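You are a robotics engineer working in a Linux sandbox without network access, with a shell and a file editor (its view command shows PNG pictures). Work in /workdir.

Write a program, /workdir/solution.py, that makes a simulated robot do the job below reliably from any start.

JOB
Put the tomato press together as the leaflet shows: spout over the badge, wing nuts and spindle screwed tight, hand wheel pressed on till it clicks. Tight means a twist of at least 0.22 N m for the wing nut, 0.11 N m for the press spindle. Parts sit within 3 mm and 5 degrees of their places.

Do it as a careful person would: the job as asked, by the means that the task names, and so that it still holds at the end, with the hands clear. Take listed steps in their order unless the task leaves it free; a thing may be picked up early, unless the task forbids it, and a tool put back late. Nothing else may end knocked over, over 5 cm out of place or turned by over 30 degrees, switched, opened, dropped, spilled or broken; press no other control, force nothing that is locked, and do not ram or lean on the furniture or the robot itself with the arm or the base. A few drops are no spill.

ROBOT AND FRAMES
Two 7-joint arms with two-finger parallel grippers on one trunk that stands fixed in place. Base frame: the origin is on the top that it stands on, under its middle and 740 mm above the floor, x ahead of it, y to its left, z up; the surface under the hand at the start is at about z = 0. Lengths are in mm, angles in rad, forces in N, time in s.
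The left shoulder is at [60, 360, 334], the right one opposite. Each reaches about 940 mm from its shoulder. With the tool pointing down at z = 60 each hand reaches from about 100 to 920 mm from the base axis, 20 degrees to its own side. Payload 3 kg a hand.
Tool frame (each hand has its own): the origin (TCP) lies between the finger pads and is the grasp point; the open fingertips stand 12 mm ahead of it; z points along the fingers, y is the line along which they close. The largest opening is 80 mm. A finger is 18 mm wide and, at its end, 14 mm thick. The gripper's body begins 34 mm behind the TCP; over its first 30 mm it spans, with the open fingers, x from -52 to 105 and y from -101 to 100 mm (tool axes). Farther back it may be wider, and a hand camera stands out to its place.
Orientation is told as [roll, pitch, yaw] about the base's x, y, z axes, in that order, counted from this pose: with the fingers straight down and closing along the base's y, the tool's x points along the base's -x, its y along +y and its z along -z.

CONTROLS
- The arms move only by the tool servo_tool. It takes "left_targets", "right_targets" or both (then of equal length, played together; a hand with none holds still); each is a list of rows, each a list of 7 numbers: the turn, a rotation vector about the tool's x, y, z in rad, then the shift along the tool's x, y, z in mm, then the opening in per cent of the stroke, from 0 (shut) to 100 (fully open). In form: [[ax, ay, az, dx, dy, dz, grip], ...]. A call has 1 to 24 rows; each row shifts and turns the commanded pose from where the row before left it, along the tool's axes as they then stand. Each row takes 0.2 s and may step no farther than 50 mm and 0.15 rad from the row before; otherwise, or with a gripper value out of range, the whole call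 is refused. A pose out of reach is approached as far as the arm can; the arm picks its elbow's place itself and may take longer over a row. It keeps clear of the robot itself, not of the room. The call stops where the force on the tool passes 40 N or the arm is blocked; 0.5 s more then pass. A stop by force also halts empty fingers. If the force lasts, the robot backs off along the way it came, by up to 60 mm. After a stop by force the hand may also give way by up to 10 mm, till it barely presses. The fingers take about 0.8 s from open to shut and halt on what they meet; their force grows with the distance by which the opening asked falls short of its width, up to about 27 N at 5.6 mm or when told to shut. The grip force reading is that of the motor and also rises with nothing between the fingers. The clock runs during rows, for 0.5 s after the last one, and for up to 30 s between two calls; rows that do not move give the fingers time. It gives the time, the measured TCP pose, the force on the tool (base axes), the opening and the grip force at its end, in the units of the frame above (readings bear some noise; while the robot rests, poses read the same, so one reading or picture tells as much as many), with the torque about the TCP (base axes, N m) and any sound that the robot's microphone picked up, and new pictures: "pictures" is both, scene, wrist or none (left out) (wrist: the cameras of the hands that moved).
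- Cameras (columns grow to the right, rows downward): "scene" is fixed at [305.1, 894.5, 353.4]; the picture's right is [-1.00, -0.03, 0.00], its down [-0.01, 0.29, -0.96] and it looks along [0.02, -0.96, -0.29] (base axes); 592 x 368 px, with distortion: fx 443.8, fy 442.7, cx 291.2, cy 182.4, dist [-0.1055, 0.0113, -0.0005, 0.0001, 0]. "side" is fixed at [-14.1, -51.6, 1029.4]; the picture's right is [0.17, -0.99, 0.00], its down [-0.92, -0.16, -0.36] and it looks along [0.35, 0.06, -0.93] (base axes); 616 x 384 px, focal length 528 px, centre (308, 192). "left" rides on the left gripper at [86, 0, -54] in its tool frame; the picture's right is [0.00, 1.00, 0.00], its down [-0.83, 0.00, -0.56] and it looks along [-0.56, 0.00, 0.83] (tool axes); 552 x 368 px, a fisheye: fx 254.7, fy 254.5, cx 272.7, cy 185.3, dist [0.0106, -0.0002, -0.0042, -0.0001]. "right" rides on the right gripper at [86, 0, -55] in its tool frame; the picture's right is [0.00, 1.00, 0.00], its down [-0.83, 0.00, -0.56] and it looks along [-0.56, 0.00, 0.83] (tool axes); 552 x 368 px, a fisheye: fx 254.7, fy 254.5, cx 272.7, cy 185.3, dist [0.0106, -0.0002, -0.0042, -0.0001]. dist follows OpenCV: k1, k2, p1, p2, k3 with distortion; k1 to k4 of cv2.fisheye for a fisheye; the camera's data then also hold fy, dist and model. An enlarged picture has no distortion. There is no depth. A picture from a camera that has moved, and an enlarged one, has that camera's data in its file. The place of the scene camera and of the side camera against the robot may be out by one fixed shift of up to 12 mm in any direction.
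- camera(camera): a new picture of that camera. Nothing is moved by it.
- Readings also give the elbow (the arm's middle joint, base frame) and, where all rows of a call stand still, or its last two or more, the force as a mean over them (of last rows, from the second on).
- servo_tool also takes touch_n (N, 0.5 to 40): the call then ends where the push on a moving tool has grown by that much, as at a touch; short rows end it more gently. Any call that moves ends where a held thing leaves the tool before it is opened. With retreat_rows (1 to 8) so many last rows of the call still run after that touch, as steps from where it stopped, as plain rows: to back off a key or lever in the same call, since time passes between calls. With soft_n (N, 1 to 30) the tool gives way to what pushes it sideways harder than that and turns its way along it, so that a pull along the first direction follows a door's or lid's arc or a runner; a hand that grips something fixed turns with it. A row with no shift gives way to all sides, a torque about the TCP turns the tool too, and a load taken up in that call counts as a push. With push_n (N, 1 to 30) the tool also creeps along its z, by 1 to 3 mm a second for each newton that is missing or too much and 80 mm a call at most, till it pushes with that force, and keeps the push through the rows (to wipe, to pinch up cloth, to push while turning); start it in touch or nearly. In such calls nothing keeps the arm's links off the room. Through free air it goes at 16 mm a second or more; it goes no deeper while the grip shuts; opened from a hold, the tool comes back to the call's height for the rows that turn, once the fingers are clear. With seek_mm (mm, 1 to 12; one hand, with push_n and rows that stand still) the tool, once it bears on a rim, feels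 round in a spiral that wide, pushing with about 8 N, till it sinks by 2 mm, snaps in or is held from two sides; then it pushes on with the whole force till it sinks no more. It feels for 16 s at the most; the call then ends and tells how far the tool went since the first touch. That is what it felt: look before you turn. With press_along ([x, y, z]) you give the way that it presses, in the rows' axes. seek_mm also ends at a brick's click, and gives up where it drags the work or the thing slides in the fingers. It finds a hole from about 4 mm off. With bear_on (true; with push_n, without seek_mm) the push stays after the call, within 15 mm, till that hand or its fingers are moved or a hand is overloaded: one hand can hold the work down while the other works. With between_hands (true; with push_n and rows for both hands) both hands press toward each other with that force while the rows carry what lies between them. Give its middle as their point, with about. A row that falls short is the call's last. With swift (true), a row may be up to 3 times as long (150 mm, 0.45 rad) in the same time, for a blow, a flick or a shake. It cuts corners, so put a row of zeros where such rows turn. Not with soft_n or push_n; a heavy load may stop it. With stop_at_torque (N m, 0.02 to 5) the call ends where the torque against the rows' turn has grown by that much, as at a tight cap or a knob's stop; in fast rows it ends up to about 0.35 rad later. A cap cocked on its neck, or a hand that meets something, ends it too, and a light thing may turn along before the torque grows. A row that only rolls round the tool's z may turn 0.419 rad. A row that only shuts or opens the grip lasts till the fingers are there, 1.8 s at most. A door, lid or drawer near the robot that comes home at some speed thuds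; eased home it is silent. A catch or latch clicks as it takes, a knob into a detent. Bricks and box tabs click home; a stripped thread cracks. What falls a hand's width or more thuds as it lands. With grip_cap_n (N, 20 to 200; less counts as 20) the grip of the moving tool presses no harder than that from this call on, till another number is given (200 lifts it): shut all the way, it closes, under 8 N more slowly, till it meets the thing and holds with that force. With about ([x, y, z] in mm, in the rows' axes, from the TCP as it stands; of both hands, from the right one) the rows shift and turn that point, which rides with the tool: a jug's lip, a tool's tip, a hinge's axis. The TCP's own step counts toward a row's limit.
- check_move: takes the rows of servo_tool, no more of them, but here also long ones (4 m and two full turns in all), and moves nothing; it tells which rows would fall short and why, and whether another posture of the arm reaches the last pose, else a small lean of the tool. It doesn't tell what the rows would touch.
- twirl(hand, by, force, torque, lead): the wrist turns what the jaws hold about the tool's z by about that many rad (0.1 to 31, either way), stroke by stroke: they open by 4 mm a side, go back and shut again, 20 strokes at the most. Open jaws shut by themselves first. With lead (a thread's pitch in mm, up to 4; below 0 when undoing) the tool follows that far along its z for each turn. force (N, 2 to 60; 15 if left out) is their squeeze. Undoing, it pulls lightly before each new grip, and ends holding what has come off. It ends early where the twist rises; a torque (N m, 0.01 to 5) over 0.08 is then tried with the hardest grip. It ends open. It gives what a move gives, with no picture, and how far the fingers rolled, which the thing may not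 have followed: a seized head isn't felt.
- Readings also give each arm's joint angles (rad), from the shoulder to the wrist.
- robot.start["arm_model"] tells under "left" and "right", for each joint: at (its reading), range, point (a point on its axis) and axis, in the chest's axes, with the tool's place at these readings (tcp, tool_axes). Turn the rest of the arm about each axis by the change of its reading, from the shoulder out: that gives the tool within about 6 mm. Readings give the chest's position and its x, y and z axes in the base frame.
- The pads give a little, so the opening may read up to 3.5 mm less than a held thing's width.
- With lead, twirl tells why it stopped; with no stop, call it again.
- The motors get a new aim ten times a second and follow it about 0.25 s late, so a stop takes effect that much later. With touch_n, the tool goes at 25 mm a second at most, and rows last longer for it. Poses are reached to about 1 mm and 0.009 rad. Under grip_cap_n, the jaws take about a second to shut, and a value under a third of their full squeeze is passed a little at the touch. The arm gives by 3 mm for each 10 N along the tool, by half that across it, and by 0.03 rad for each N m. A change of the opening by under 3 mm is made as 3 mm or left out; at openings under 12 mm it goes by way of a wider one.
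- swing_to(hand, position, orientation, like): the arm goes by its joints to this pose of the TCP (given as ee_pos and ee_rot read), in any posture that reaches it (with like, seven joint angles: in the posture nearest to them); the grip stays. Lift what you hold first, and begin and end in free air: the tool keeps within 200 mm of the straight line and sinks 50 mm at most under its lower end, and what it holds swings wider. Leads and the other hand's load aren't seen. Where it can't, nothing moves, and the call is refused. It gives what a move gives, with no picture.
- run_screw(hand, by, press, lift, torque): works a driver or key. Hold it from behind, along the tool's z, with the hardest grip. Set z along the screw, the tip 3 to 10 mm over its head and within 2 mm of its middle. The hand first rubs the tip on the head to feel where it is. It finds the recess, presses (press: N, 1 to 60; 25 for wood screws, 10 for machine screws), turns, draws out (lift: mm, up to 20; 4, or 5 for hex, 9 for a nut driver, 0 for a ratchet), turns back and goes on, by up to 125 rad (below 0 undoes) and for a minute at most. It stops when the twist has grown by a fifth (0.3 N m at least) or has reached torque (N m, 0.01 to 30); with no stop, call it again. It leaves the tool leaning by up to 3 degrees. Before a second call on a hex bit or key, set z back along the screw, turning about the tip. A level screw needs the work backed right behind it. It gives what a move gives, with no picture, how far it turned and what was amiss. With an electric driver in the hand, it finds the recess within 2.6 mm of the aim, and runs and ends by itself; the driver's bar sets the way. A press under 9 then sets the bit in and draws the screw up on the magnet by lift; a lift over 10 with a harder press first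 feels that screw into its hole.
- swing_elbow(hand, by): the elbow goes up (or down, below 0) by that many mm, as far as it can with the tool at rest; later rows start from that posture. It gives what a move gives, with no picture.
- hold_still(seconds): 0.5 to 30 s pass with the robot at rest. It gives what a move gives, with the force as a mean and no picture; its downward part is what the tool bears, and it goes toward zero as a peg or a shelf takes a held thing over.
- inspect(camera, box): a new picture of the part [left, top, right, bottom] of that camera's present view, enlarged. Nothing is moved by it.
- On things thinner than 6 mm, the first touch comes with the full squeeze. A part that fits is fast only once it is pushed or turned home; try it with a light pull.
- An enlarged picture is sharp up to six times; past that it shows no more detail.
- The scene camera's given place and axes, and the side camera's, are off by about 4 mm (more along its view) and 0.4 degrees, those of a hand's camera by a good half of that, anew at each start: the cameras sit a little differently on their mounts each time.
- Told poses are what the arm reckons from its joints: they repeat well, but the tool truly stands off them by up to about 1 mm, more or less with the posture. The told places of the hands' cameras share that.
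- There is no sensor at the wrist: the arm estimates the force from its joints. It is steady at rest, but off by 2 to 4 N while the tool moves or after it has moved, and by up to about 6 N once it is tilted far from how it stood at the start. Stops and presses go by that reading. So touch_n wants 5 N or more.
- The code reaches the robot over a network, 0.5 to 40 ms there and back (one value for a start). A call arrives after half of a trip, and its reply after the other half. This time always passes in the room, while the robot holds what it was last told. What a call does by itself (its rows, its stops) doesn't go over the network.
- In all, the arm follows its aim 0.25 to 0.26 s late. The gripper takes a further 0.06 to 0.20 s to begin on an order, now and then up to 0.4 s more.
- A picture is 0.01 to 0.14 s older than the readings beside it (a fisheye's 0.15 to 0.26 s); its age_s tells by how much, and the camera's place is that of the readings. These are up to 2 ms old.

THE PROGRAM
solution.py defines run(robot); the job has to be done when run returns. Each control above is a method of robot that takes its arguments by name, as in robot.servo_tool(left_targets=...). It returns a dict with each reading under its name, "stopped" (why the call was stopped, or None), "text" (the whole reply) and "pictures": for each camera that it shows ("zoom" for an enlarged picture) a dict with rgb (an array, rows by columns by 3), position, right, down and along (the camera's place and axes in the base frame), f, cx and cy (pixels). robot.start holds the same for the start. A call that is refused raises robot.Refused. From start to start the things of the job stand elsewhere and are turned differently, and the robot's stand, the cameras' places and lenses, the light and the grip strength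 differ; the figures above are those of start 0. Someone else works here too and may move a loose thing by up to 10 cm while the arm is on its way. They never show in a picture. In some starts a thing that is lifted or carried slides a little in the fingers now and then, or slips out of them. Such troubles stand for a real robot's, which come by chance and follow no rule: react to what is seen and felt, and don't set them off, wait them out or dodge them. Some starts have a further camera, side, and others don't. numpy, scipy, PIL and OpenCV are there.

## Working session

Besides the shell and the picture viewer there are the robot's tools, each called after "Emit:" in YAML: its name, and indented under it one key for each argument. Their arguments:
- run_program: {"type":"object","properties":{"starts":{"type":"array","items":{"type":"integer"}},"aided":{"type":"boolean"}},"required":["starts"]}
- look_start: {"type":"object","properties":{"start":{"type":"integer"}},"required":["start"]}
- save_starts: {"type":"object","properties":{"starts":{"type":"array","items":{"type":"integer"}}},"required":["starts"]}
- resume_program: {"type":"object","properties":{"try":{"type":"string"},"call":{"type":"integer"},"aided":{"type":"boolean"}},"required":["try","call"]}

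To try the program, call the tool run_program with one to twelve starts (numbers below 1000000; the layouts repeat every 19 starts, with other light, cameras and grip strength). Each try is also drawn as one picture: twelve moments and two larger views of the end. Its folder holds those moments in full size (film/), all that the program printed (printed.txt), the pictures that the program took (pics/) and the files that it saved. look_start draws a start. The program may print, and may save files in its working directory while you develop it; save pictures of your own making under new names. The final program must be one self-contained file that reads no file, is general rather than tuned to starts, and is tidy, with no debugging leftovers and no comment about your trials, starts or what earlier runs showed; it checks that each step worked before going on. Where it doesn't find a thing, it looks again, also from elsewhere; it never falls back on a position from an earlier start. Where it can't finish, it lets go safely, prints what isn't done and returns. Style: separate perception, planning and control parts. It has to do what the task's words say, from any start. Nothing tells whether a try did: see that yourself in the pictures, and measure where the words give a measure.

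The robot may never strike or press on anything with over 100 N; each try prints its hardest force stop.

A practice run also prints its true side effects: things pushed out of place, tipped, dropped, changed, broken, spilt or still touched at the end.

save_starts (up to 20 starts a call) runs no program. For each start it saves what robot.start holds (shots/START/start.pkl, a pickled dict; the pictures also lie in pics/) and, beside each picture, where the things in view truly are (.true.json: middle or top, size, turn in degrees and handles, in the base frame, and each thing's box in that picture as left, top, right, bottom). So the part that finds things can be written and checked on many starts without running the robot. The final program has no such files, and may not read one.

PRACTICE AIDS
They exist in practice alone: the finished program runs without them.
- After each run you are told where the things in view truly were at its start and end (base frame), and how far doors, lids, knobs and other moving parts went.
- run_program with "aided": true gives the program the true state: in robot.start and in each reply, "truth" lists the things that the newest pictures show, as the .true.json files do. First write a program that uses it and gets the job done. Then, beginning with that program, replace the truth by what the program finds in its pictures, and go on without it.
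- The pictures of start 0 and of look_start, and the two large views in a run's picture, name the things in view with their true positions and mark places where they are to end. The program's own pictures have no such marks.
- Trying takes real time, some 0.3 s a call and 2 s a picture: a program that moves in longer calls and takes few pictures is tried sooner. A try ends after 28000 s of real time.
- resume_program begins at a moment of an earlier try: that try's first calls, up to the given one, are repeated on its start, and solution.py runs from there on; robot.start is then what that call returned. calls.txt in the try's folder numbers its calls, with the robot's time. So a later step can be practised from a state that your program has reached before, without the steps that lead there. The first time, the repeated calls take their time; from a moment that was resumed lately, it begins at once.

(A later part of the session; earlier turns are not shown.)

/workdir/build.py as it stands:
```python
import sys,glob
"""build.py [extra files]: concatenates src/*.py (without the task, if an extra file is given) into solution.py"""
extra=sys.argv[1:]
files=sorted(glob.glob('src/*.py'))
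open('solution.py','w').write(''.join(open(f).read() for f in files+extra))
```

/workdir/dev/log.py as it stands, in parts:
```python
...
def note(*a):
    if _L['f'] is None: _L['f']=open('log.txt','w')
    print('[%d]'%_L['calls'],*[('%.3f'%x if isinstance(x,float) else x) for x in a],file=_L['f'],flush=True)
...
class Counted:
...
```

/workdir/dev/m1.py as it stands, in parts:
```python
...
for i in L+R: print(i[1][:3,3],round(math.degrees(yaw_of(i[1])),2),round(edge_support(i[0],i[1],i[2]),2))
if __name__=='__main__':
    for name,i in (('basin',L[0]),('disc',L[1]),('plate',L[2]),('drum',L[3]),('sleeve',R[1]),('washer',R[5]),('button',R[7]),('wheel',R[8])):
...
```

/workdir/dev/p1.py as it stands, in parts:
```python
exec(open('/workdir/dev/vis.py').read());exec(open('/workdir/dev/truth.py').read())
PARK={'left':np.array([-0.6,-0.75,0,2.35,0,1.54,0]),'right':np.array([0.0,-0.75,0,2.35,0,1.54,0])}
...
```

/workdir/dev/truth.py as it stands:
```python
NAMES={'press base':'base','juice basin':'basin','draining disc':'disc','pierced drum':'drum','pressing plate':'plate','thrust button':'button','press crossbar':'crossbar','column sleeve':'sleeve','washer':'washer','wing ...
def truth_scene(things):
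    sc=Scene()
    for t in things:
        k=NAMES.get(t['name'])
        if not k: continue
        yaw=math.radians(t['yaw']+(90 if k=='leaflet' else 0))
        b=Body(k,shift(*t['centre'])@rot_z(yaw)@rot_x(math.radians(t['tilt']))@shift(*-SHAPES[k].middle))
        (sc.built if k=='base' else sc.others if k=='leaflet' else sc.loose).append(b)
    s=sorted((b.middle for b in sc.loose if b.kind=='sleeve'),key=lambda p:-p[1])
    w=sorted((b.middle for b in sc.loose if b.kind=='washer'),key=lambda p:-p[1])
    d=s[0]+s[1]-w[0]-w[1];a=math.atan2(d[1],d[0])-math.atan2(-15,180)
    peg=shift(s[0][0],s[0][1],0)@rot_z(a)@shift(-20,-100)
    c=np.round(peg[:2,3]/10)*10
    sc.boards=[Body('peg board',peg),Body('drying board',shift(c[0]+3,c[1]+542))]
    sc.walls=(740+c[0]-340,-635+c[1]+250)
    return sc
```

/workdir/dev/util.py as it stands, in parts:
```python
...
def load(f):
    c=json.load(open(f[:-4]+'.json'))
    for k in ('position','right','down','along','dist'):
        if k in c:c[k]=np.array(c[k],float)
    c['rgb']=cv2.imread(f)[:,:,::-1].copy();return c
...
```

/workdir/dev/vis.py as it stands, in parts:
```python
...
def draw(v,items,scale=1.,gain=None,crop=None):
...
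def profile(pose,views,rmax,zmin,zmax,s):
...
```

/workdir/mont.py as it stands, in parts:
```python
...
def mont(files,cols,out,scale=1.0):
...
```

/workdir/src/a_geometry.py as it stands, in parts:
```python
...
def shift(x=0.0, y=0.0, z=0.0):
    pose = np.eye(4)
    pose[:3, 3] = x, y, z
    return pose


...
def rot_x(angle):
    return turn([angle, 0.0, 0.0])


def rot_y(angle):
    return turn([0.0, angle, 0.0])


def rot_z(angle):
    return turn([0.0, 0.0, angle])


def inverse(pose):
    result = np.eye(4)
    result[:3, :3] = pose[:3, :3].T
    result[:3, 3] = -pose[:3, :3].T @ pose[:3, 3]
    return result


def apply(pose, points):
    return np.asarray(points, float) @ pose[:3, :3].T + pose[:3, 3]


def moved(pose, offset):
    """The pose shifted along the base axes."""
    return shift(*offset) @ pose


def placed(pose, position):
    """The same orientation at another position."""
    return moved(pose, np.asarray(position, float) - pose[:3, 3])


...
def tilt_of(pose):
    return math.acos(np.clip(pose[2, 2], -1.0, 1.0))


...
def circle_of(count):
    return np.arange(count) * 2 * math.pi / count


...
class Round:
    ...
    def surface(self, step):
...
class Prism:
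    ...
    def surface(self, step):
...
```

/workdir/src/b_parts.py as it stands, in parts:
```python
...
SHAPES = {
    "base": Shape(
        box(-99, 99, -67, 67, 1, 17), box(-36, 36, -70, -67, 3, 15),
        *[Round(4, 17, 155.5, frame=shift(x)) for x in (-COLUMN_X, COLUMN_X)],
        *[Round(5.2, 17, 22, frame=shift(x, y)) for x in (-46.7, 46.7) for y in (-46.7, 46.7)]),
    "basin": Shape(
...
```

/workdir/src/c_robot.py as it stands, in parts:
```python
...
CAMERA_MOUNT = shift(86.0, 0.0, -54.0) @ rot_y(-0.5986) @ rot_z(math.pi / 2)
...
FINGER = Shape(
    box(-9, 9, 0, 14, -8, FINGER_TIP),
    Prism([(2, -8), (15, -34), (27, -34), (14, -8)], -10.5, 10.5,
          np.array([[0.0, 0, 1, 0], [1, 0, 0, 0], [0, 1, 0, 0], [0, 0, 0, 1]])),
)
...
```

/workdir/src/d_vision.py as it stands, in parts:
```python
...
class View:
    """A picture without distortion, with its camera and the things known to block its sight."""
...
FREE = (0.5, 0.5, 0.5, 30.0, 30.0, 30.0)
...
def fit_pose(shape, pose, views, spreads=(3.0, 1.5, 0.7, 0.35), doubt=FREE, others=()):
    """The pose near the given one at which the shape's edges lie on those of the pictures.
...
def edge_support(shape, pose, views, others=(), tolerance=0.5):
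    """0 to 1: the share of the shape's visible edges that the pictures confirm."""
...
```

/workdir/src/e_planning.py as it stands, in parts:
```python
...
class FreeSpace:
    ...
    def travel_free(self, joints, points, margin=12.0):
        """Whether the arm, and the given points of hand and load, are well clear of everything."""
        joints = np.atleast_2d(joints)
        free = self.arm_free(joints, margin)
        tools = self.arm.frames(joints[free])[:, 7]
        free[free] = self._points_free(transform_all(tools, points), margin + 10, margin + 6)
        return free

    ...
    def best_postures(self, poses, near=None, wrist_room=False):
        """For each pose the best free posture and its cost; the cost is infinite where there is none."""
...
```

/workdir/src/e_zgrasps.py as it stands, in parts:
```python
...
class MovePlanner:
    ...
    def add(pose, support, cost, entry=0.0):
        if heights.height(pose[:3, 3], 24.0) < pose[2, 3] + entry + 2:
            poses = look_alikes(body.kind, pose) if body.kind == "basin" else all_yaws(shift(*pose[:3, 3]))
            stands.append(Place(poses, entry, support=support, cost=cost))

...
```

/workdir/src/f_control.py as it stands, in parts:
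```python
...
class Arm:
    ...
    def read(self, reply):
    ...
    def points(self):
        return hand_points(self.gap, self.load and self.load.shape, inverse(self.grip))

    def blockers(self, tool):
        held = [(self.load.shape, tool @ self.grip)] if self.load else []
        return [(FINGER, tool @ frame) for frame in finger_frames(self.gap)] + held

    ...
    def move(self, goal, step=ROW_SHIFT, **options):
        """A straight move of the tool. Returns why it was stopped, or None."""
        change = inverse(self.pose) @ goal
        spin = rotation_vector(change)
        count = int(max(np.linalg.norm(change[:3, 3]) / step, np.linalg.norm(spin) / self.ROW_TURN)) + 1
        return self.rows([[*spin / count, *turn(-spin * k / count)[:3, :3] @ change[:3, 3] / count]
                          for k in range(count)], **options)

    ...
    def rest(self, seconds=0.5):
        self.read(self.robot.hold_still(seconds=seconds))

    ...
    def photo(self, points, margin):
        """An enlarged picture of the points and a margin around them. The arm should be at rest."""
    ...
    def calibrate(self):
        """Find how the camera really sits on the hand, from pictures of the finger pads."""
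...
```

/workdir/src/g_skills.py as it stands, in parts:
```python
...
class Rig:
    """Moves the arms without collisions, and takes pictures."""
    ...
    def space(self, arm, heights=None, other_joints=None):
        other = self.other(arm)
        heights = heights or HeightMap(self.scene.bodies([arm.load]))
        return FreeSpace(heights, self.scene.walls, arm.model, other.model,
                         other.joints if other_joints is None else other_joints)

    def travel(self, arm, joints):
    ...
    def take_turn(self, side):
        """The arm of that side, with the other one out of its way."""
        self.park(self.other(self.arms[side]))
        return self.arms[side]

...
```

View /workdir/v/a.png

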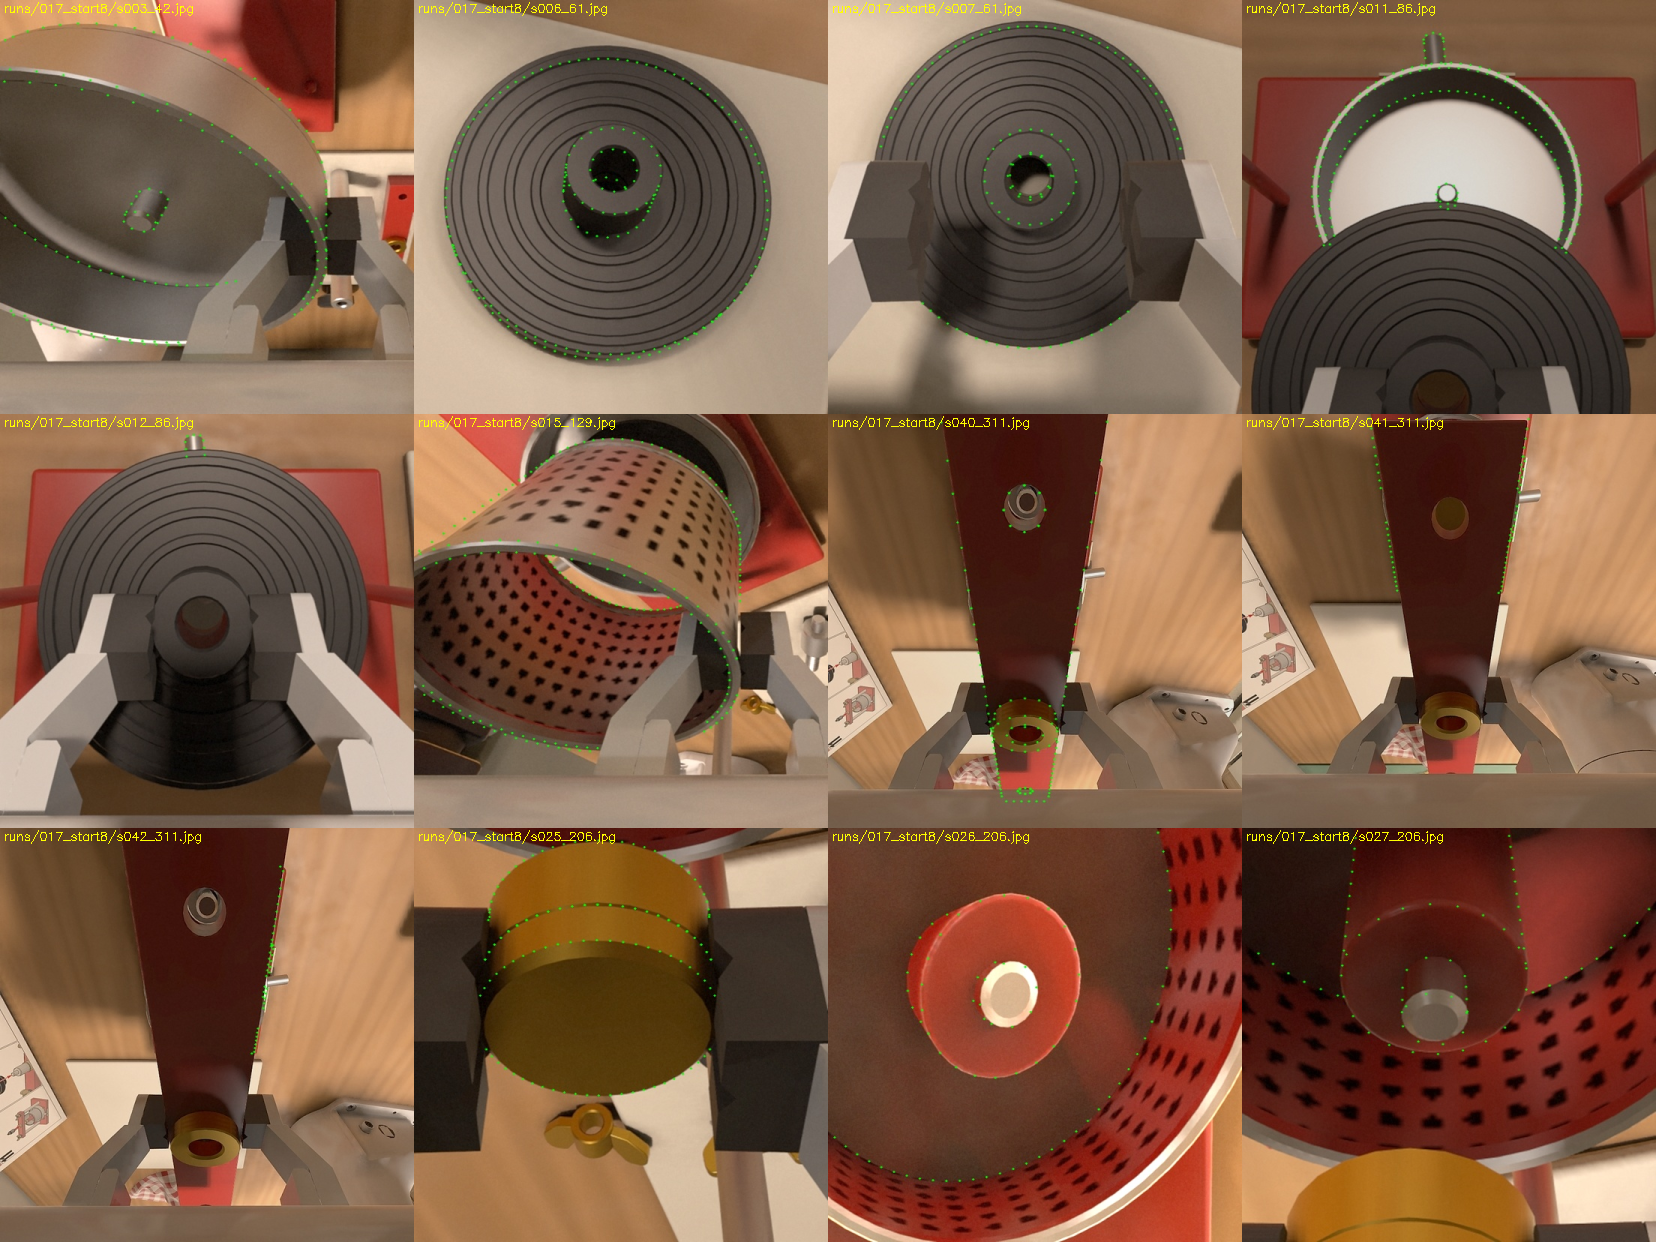

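```bash
cd /workdir && cat > dev/y3.py <<'EOF'
def run(robot):
    robot=Counted(robot)
    sc=truth_scene(robot.start['truth']);rig=Rig(robot,sc);out=[]
    for a in rig.arms.values():
        a.move(placed(a.pose,[430,a.pose[1,3],370]));a.calibrate()
    done=set()
    items=[(b.kind,b.pose,b.surface(9.0)) for b in sc.loose]+[('column',sc.built[0].pose,apply(sc.built[0].pose,[[82,0,156],[82,0,130]])),('stud',sc.built[0].pose,apply(sc.built[0].pose,[[46.7,46.7,22],[82,0,18]]))]
    for kind,pose,pts in items:
        if kind in done and kind!='nut': continue
        done.add(kind);P=pts.mean(0)
        a=rig.take_turn('left' if P[1]>0 else 'right');V=[]
        d=max(135,1.7*np.ptp(pts,axis=0).max())
        for yaw,tilt in ((0,.05),(.5,.55),(2.6,.6),(-1.6,.95),(1.4,1.0)):
            sp=rig.space(a)
            poses=[shift(*P)@rot_z(yaw+dy)@rot_y(-tilt)@rot_y(math.pi)@rot_z(math.pi/2)@shift(z=-d*k)@rot_z(r)@inverse(CAMERA_MOUNT) for k in (1,1.3,1.7) for dy in (0,.4,-.4) for r in circle_of(6)]
            Q,c=sp.best_postures(poses,a.joints);c+=np.repeat([0,2,4],18)
            ok=np.isfinite(c);ok[ok]=sp.travel_free(Q[ok],a.points());c[~ok]=np.inf
            if not ok.any(): continue
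            try: rig.travel(a,Q[np.argmin(c)])
            except Trouble as e: note(e);continue
            a.rest();v=a.photo(pts,6 if len(pts)>2 else 14);V.append((v.rgb,v.pose,v.focal,v.centre,v.blockers[0][1],v.blockers[1][1]))
        out.append((kind,pose,V))
    _pk.dump(out,open('views.pkl','wb'))
EOF
python3 build.py dev/log.py dev/truth.py dev/y3.py
```

```text
(no output)
```

Emit:
run_program:
  starts: [8]
  aided: true

```text
start 8: the program ran to its end; ended at 351 s after 267 calls; force stops 0; side effects: none; picture: runs/018_start8/film.png
truly, at the start (base frame, mm): press base middle [285.0, 65.0, 78.0], turned -90.0 degrees; juice basin middle [401.0, 410.0, 21.0], turned -90.0 degrees; draining disc middle [257.0, 415.0, 19.0], turned -90.0 degrees; pierced drum middle [406.0, 245.0, 41.0], turned -68.0 degrees; pressing plate middle [270.0, 260.0, 40.0], turned -90.0 degrees; thrust button middle [336.0, -269.0, 15.0], turned 28.0 degrees; press crossbar middle [430.0, -200.0, 20.0], turned -90.0 degrees; column sleeve middle [360.0, -100.0, 63.0], turned -90.0 degrees; washer middle [270.0, -95.0, 18.0], turned -90.0 degrees; column sleeve middle [360.0, -155.0, 63.0], turned -90.0 degrees; washer middle [270.0, -145.0, 18.0], turned -90.0 degrees; wing nut middle [270.0, -200.0, 18.0], turned 0.0 degrees; wing nut middle [208.0, -200.0, 8.0], turned -8.0 degrees; press spindle middle [311.0, -114.0, 20.0], turned 152.0 degrees; hand wheel middle [359.0, -345.0, 17.0], turned -108.0 degrees; press leaflet middle [621.0, 104.0, 133.0], turned -90.0 degrees
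truly, at the end (base frame, mm): press base middle [285.0, 65.0, 78.0], turned -90.0 degrees; juice basin middle [401.0, 410.0, 21.0], turned -90.0 degrees; draining disc middle [257.0, 415.0, 19.0], turned -90.0 degrees; pierced drum middle [406.0, 245.0, 41.0], turned -68.0 degrees; pressing plate middle [270.0, 260.0, 40.0], turned -90.0 degrees; thrust button middle [336.0, -269.0, 15.0], turned 28.0 degrees; press crossbar middle [430.0, -200.0, 20.0], turned -90.0 degrees; column sleeve middle [360.0, -100.0, 63.0], turned -90.0 degrees; washer middle [270.0, -95.0, 18.0], turned -90.0 degrees; column sleeve middle [360.0, -155.0, 63.0], turned -90.0 degrees; washer middle [270.0, -145.0, 18.0], turned -90.0 degrees; wing nut middle [270.0, -200.0, 18.0], turned 0.0 degrees; wing nut middle [208.0, -200.0, 8.0], turned -8.0 degrees; press spindle middle [311.0, -114.0, 20.0], turned 152.0 degrees; hand wheel middle [359.0, -345.0, 17.0], turned -108.0 degrees; white peg board middle [340.0, -200.0, 21.0], turned -90.0 degrees
```

```bash
cd /workdir; cat runs/018_start8/log.txt; cat > dev/m4.py <<'EOF'
exec(open('/workdir/dev/vis.py').read())
D=pickle.load(open('runs/018_start8/views.pkl','rb'))
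def views(V): return [View(v[0],v[1],v[2],v[3],[(FINGER,v[4]),(FINGER,v[5])]) for v in V]
def fits(kind,pose,V):
    sh=SHAPES['base' if kind in('column','stud') else kind];best=None
    t=tilt_of(pose);mid=apply(pose,sh.middle)
    for a in (circle_of(16) if t>.1 else [0]):
        p=pose if t<.1 else shift(*mid)@rot_z(a)@rot_x(t)@shift(*-sh.middle)
        p=fit_pose(sh,p,V,doubt=FREE if t>.1 else (1e-4,1e-4,.5,9,9,1.),spreads=(2,1,.5,.3));s=edge_support(sh,p,V)
        if best is None or s>best[0]: best=(s,p)
    p=best[1]
    for v in V:
        q=fit_pose(sh,p,[v],(.7,.35,.2),doubt=(1e-4,1e-4,1e-4,.5,.5,.5));v.off=p[:3,3]-q[:3,3];v.pose=moved(v.pose,v.off)
    return sh,p
if __name__=='__main__':
  ims=[]
  for kind,pose,V in D:
    if kind not in sys.argv[1:]: continue
    V=views(V);sh,p=fits(kind,pose,V)
    print(kind,apply(p,sh.middle),round(edge_support(sh,p,V,tolerance=.2),2),[np.linalg.norm(v.off).round(1) for v in V])
    if kind=='column': im,pk=profile(p@shift(82),V,8,135,160,.07)
    elif kind=='stud': im,pk=profile(p@shift(46.7,46.7),V,10,12,30,.07)
    else:
        R=min(sh.high[0],60)+3 if kind not in('nut','crossbar') else 16;H=sh.high[2]+3
        im,pk=profile(p,V,R,-3,H,max(R,H)/330)
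    print(pk);ims+=[im]+[draw(v,[(sh,p)],.6) for v in (V[1:]+V)[:4]]
  mont.mont(ims,5,'v/a.png')
EOF
python3 dev/m4.py basin disc drum plate washer
```

```text
[9] mount left [ 2.34  3.72 -1.06] 0.854
[18] mount right [ 1.01  2.22 -5.77] 0.878
[43] refused left [ 0.34 -0.32 -1.00  2.90  1.23  0.31 -0.87] [ 0.75 -0.73 -1.66  2.98  2.16 -0.21 -1.70] it found no way there; nothing moved
[43] the left arm finds no way to where it is needed
[73] the left arm finds no way to where it is needed
[88] refused left [-0.33 -0.52  0.76  2.91 -2.05 -0.41 -0.34] [-0.24 -0.84  1.27  2.91 -2.11 -0.42 -0.53] it found no way there; nothing moved
[91] refused left [-0.12 -1.11  1.35  2.88 -2.18 -0.34 -0.69] [-0.14 -1.15  1.77  2.92 -2.17 -0.43 -0.72] it found no way there; nothing moved
[91] the left arm finds no way to where it is needed
[146] the right arm finds no way to where it is needed
[154] the right arm finds no way to where it is needed
[173] the right arm finds no way to where it is needed
[173] the right arm finds no way to where it is needed
[173] the right arm finds no way to where it is needed
[189] refused right [-0.59 -0.21  1.66  2.99  1.76  0.34 -1.46] [-0.94  0.39  1.58  2.98  2.18 -0.02 -3.38] it found no way there; nothing moved
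[189] the right arm finds no way to where it is needed
[199] the right arm finds no way to where it is needed
[199] the right arm finds no way to where it is needed
[224] swing off right [ 1.54  0.68 -1.48  2.81  1.37  1.11 -2.96] [ 0.00 -0.05 -0.00  0.00 -0.02 -0.05  0.01] [-0.49  0.39 -0.06]
[254] refused left [ 0.99  0.33  0.33  2.17 -0.73  1.48 -0.78] [ 1.19  0.72  0.24  1.91 -0.85  1.61 -0.30] it found no way there; nothing moved
[254] the left arm finds no way to where it is needed
basin [400.522 410.994  21.101] 0.71 [np.float64(1.5), np.float64(1.5), np.float64(1.5), np.float64(2.0), np.float64(1.4)]
[(59.8, 25.9, 0.61), (57.7, 25.6, 0.66), (3.6, 14.1, 0.46), (5.0, 13.0, 0.5), (5.2, 9.0, 0.27), (5.2, 4.6, 0.39)]
disc [256.447 415.432  18.62 ] 0.78 [np.float64(1.1), np.float64(0.8), np.float64(1.7)]
[(6.2, 22.5, 0.71), (11.4, 22.3, 0.51), (23.1, 18.4, 0.4), (29.6, 18.2, 0.35), (16.6, 18.1, 0.32), (25.5, 17.4, 0.35), (23.5, 16.4, 0.37), (36.8, 15.4, 0.35), (25.9, 15.1, 0.37), (30.2, 15.1, 0.38), (17.1, 14.7, 0.32), (41.3, 14.6, 0.34), (23.7, 14.2, 0.34), (37.1, 14.2, 0.35), (19.6, 13.3, 0.36), (33.3, 12.7, 0.42), (26.5, 12.3, 0.36), (31.3, 11.9, 0.35), (41.4, 8.7, 0.54), (39.2, 8.2, 0.58), (18.2, 8.1, 0.57), (20.0, 8.1, 0.5), (25.1, 8.1, 0.59), (27.1, 8.1, 0.5), (32.1, 8.1, 0.59), (34.0, 8.1, 0.48), (43.5, 6.8, 0.79), (41.4, 6.3, 0.41), (28.3, 2.7, 0.34), (44.8, 2.3, 0.52), (43.4, 0.6, 0.41), (21.4, 0.1, 0.33), (26.2, 0.1, 0.33), (36.2, -0.4, 0.34), (41.6, -2.6, 0.39), (34.1, -2.8, 0.35)]
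drum [406.214 245.41   40.544] 0.69 [np.float64(1.5), np.float64(0.9), np.float64(2.3), np.float64(1.7), np.float64(2.0)]
[(45.8, 66.7, 0.5), (47.9, 66.1, 0.6), (47.5, 61.7, 0.31), (49.8, 60.6, 0.25), (48.3, 59.8, 0.27), (38.1, 32.6, 0.25), (39.9, 24.0, 0.25), (42.2, 13.6, 0.25), (42.9, 12.1, 0.25), (47.9, 5.6, 0.27), (43.9, 5.2, 0.29), (46.6, 1.9, 0.28), (45.0, 0.2, 0.37), (46.4, -1.9, 0.38)]
plate [269.078 260.487  39.804] 0.76 [np.float64(0.9), np.float64(0.4), np.float64(1.4)]
[(2.8, 64.1, 0.72), (4.0, 56.2, 0.31), (11.9, 55.6, 0.56), (43.5, 6.0, 0.67)]
washer [268.73  -95.407  17.522] 0.68 [np.float64(1.3), np.float64(1.2), np.float64(1.5)]
[(3.1, 4.0, 0.79), (5.0, 3.2, 0.46), (10.8, 2.9, 0.64), (4.2, 1.5, 0.42)]
```

View /workdir/v/a.png

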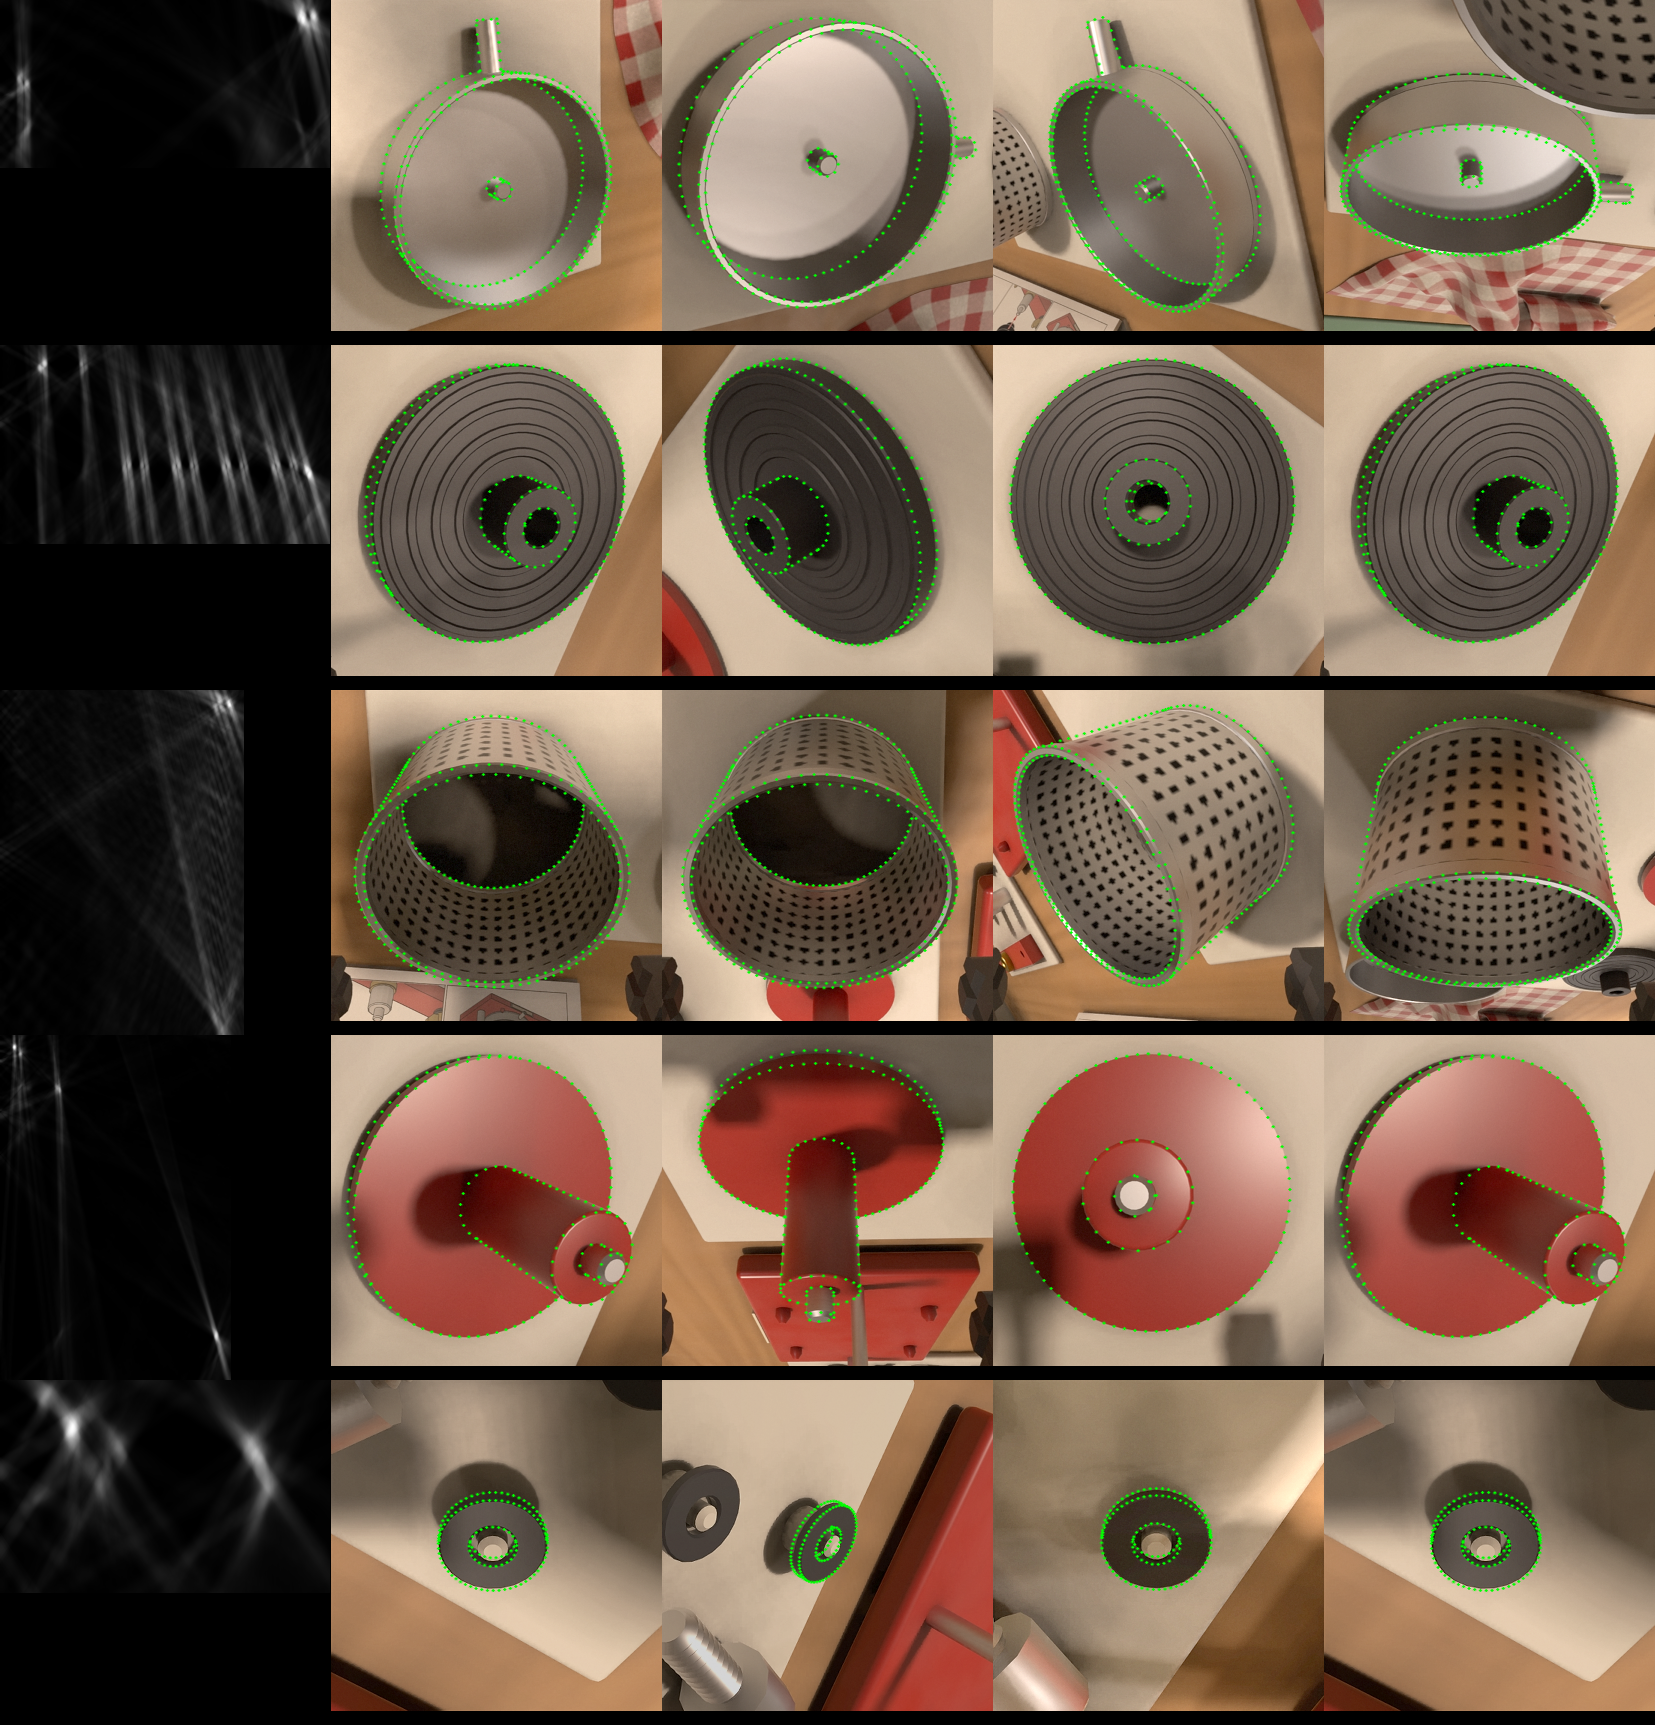

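```bash
cd /workdir && ls && wc -l src/* dev/*
```

```text
build.py
dev
mont.py
pics
runs
shots
solution.py
src
start0
tab.py
v
   229 src/a_geometry.py
    93 src/b_parts.py
   150 src/c_robot.py
   192 src/d_vision.py
    17 src/e_ascene.py
   227 src/e_planning.py
   255 src/e_zgrasps.py
   145 src/f_control.py
   159 src/g_skills.py
    52 dev/aid.py
    16 dev/c1.py
    11 dev/c2.py
    18 dev/c3.py
    38 dev/c4.py
     5 dev/c5.py
    16 dev/fake.py
    49 dev/lib0.py
    30 dev/log.py
    17 dev/m1.py
    24 dev/m2.py
    24 dev/m3.py
    27 dev/m4.py
    23 dev/p1.py
    17 dev/truth.py
    47 dev/util.py
    56 dev/vis.py
    10 dev/x1.py
     6 dev/x2.py
    25 dev/x3.py
    14 dev/x4.py
    12 dev/x5.py
    18 dev/y1.py
    13 dev/y2.py
    23 dev/y3.py
  2058 total
```

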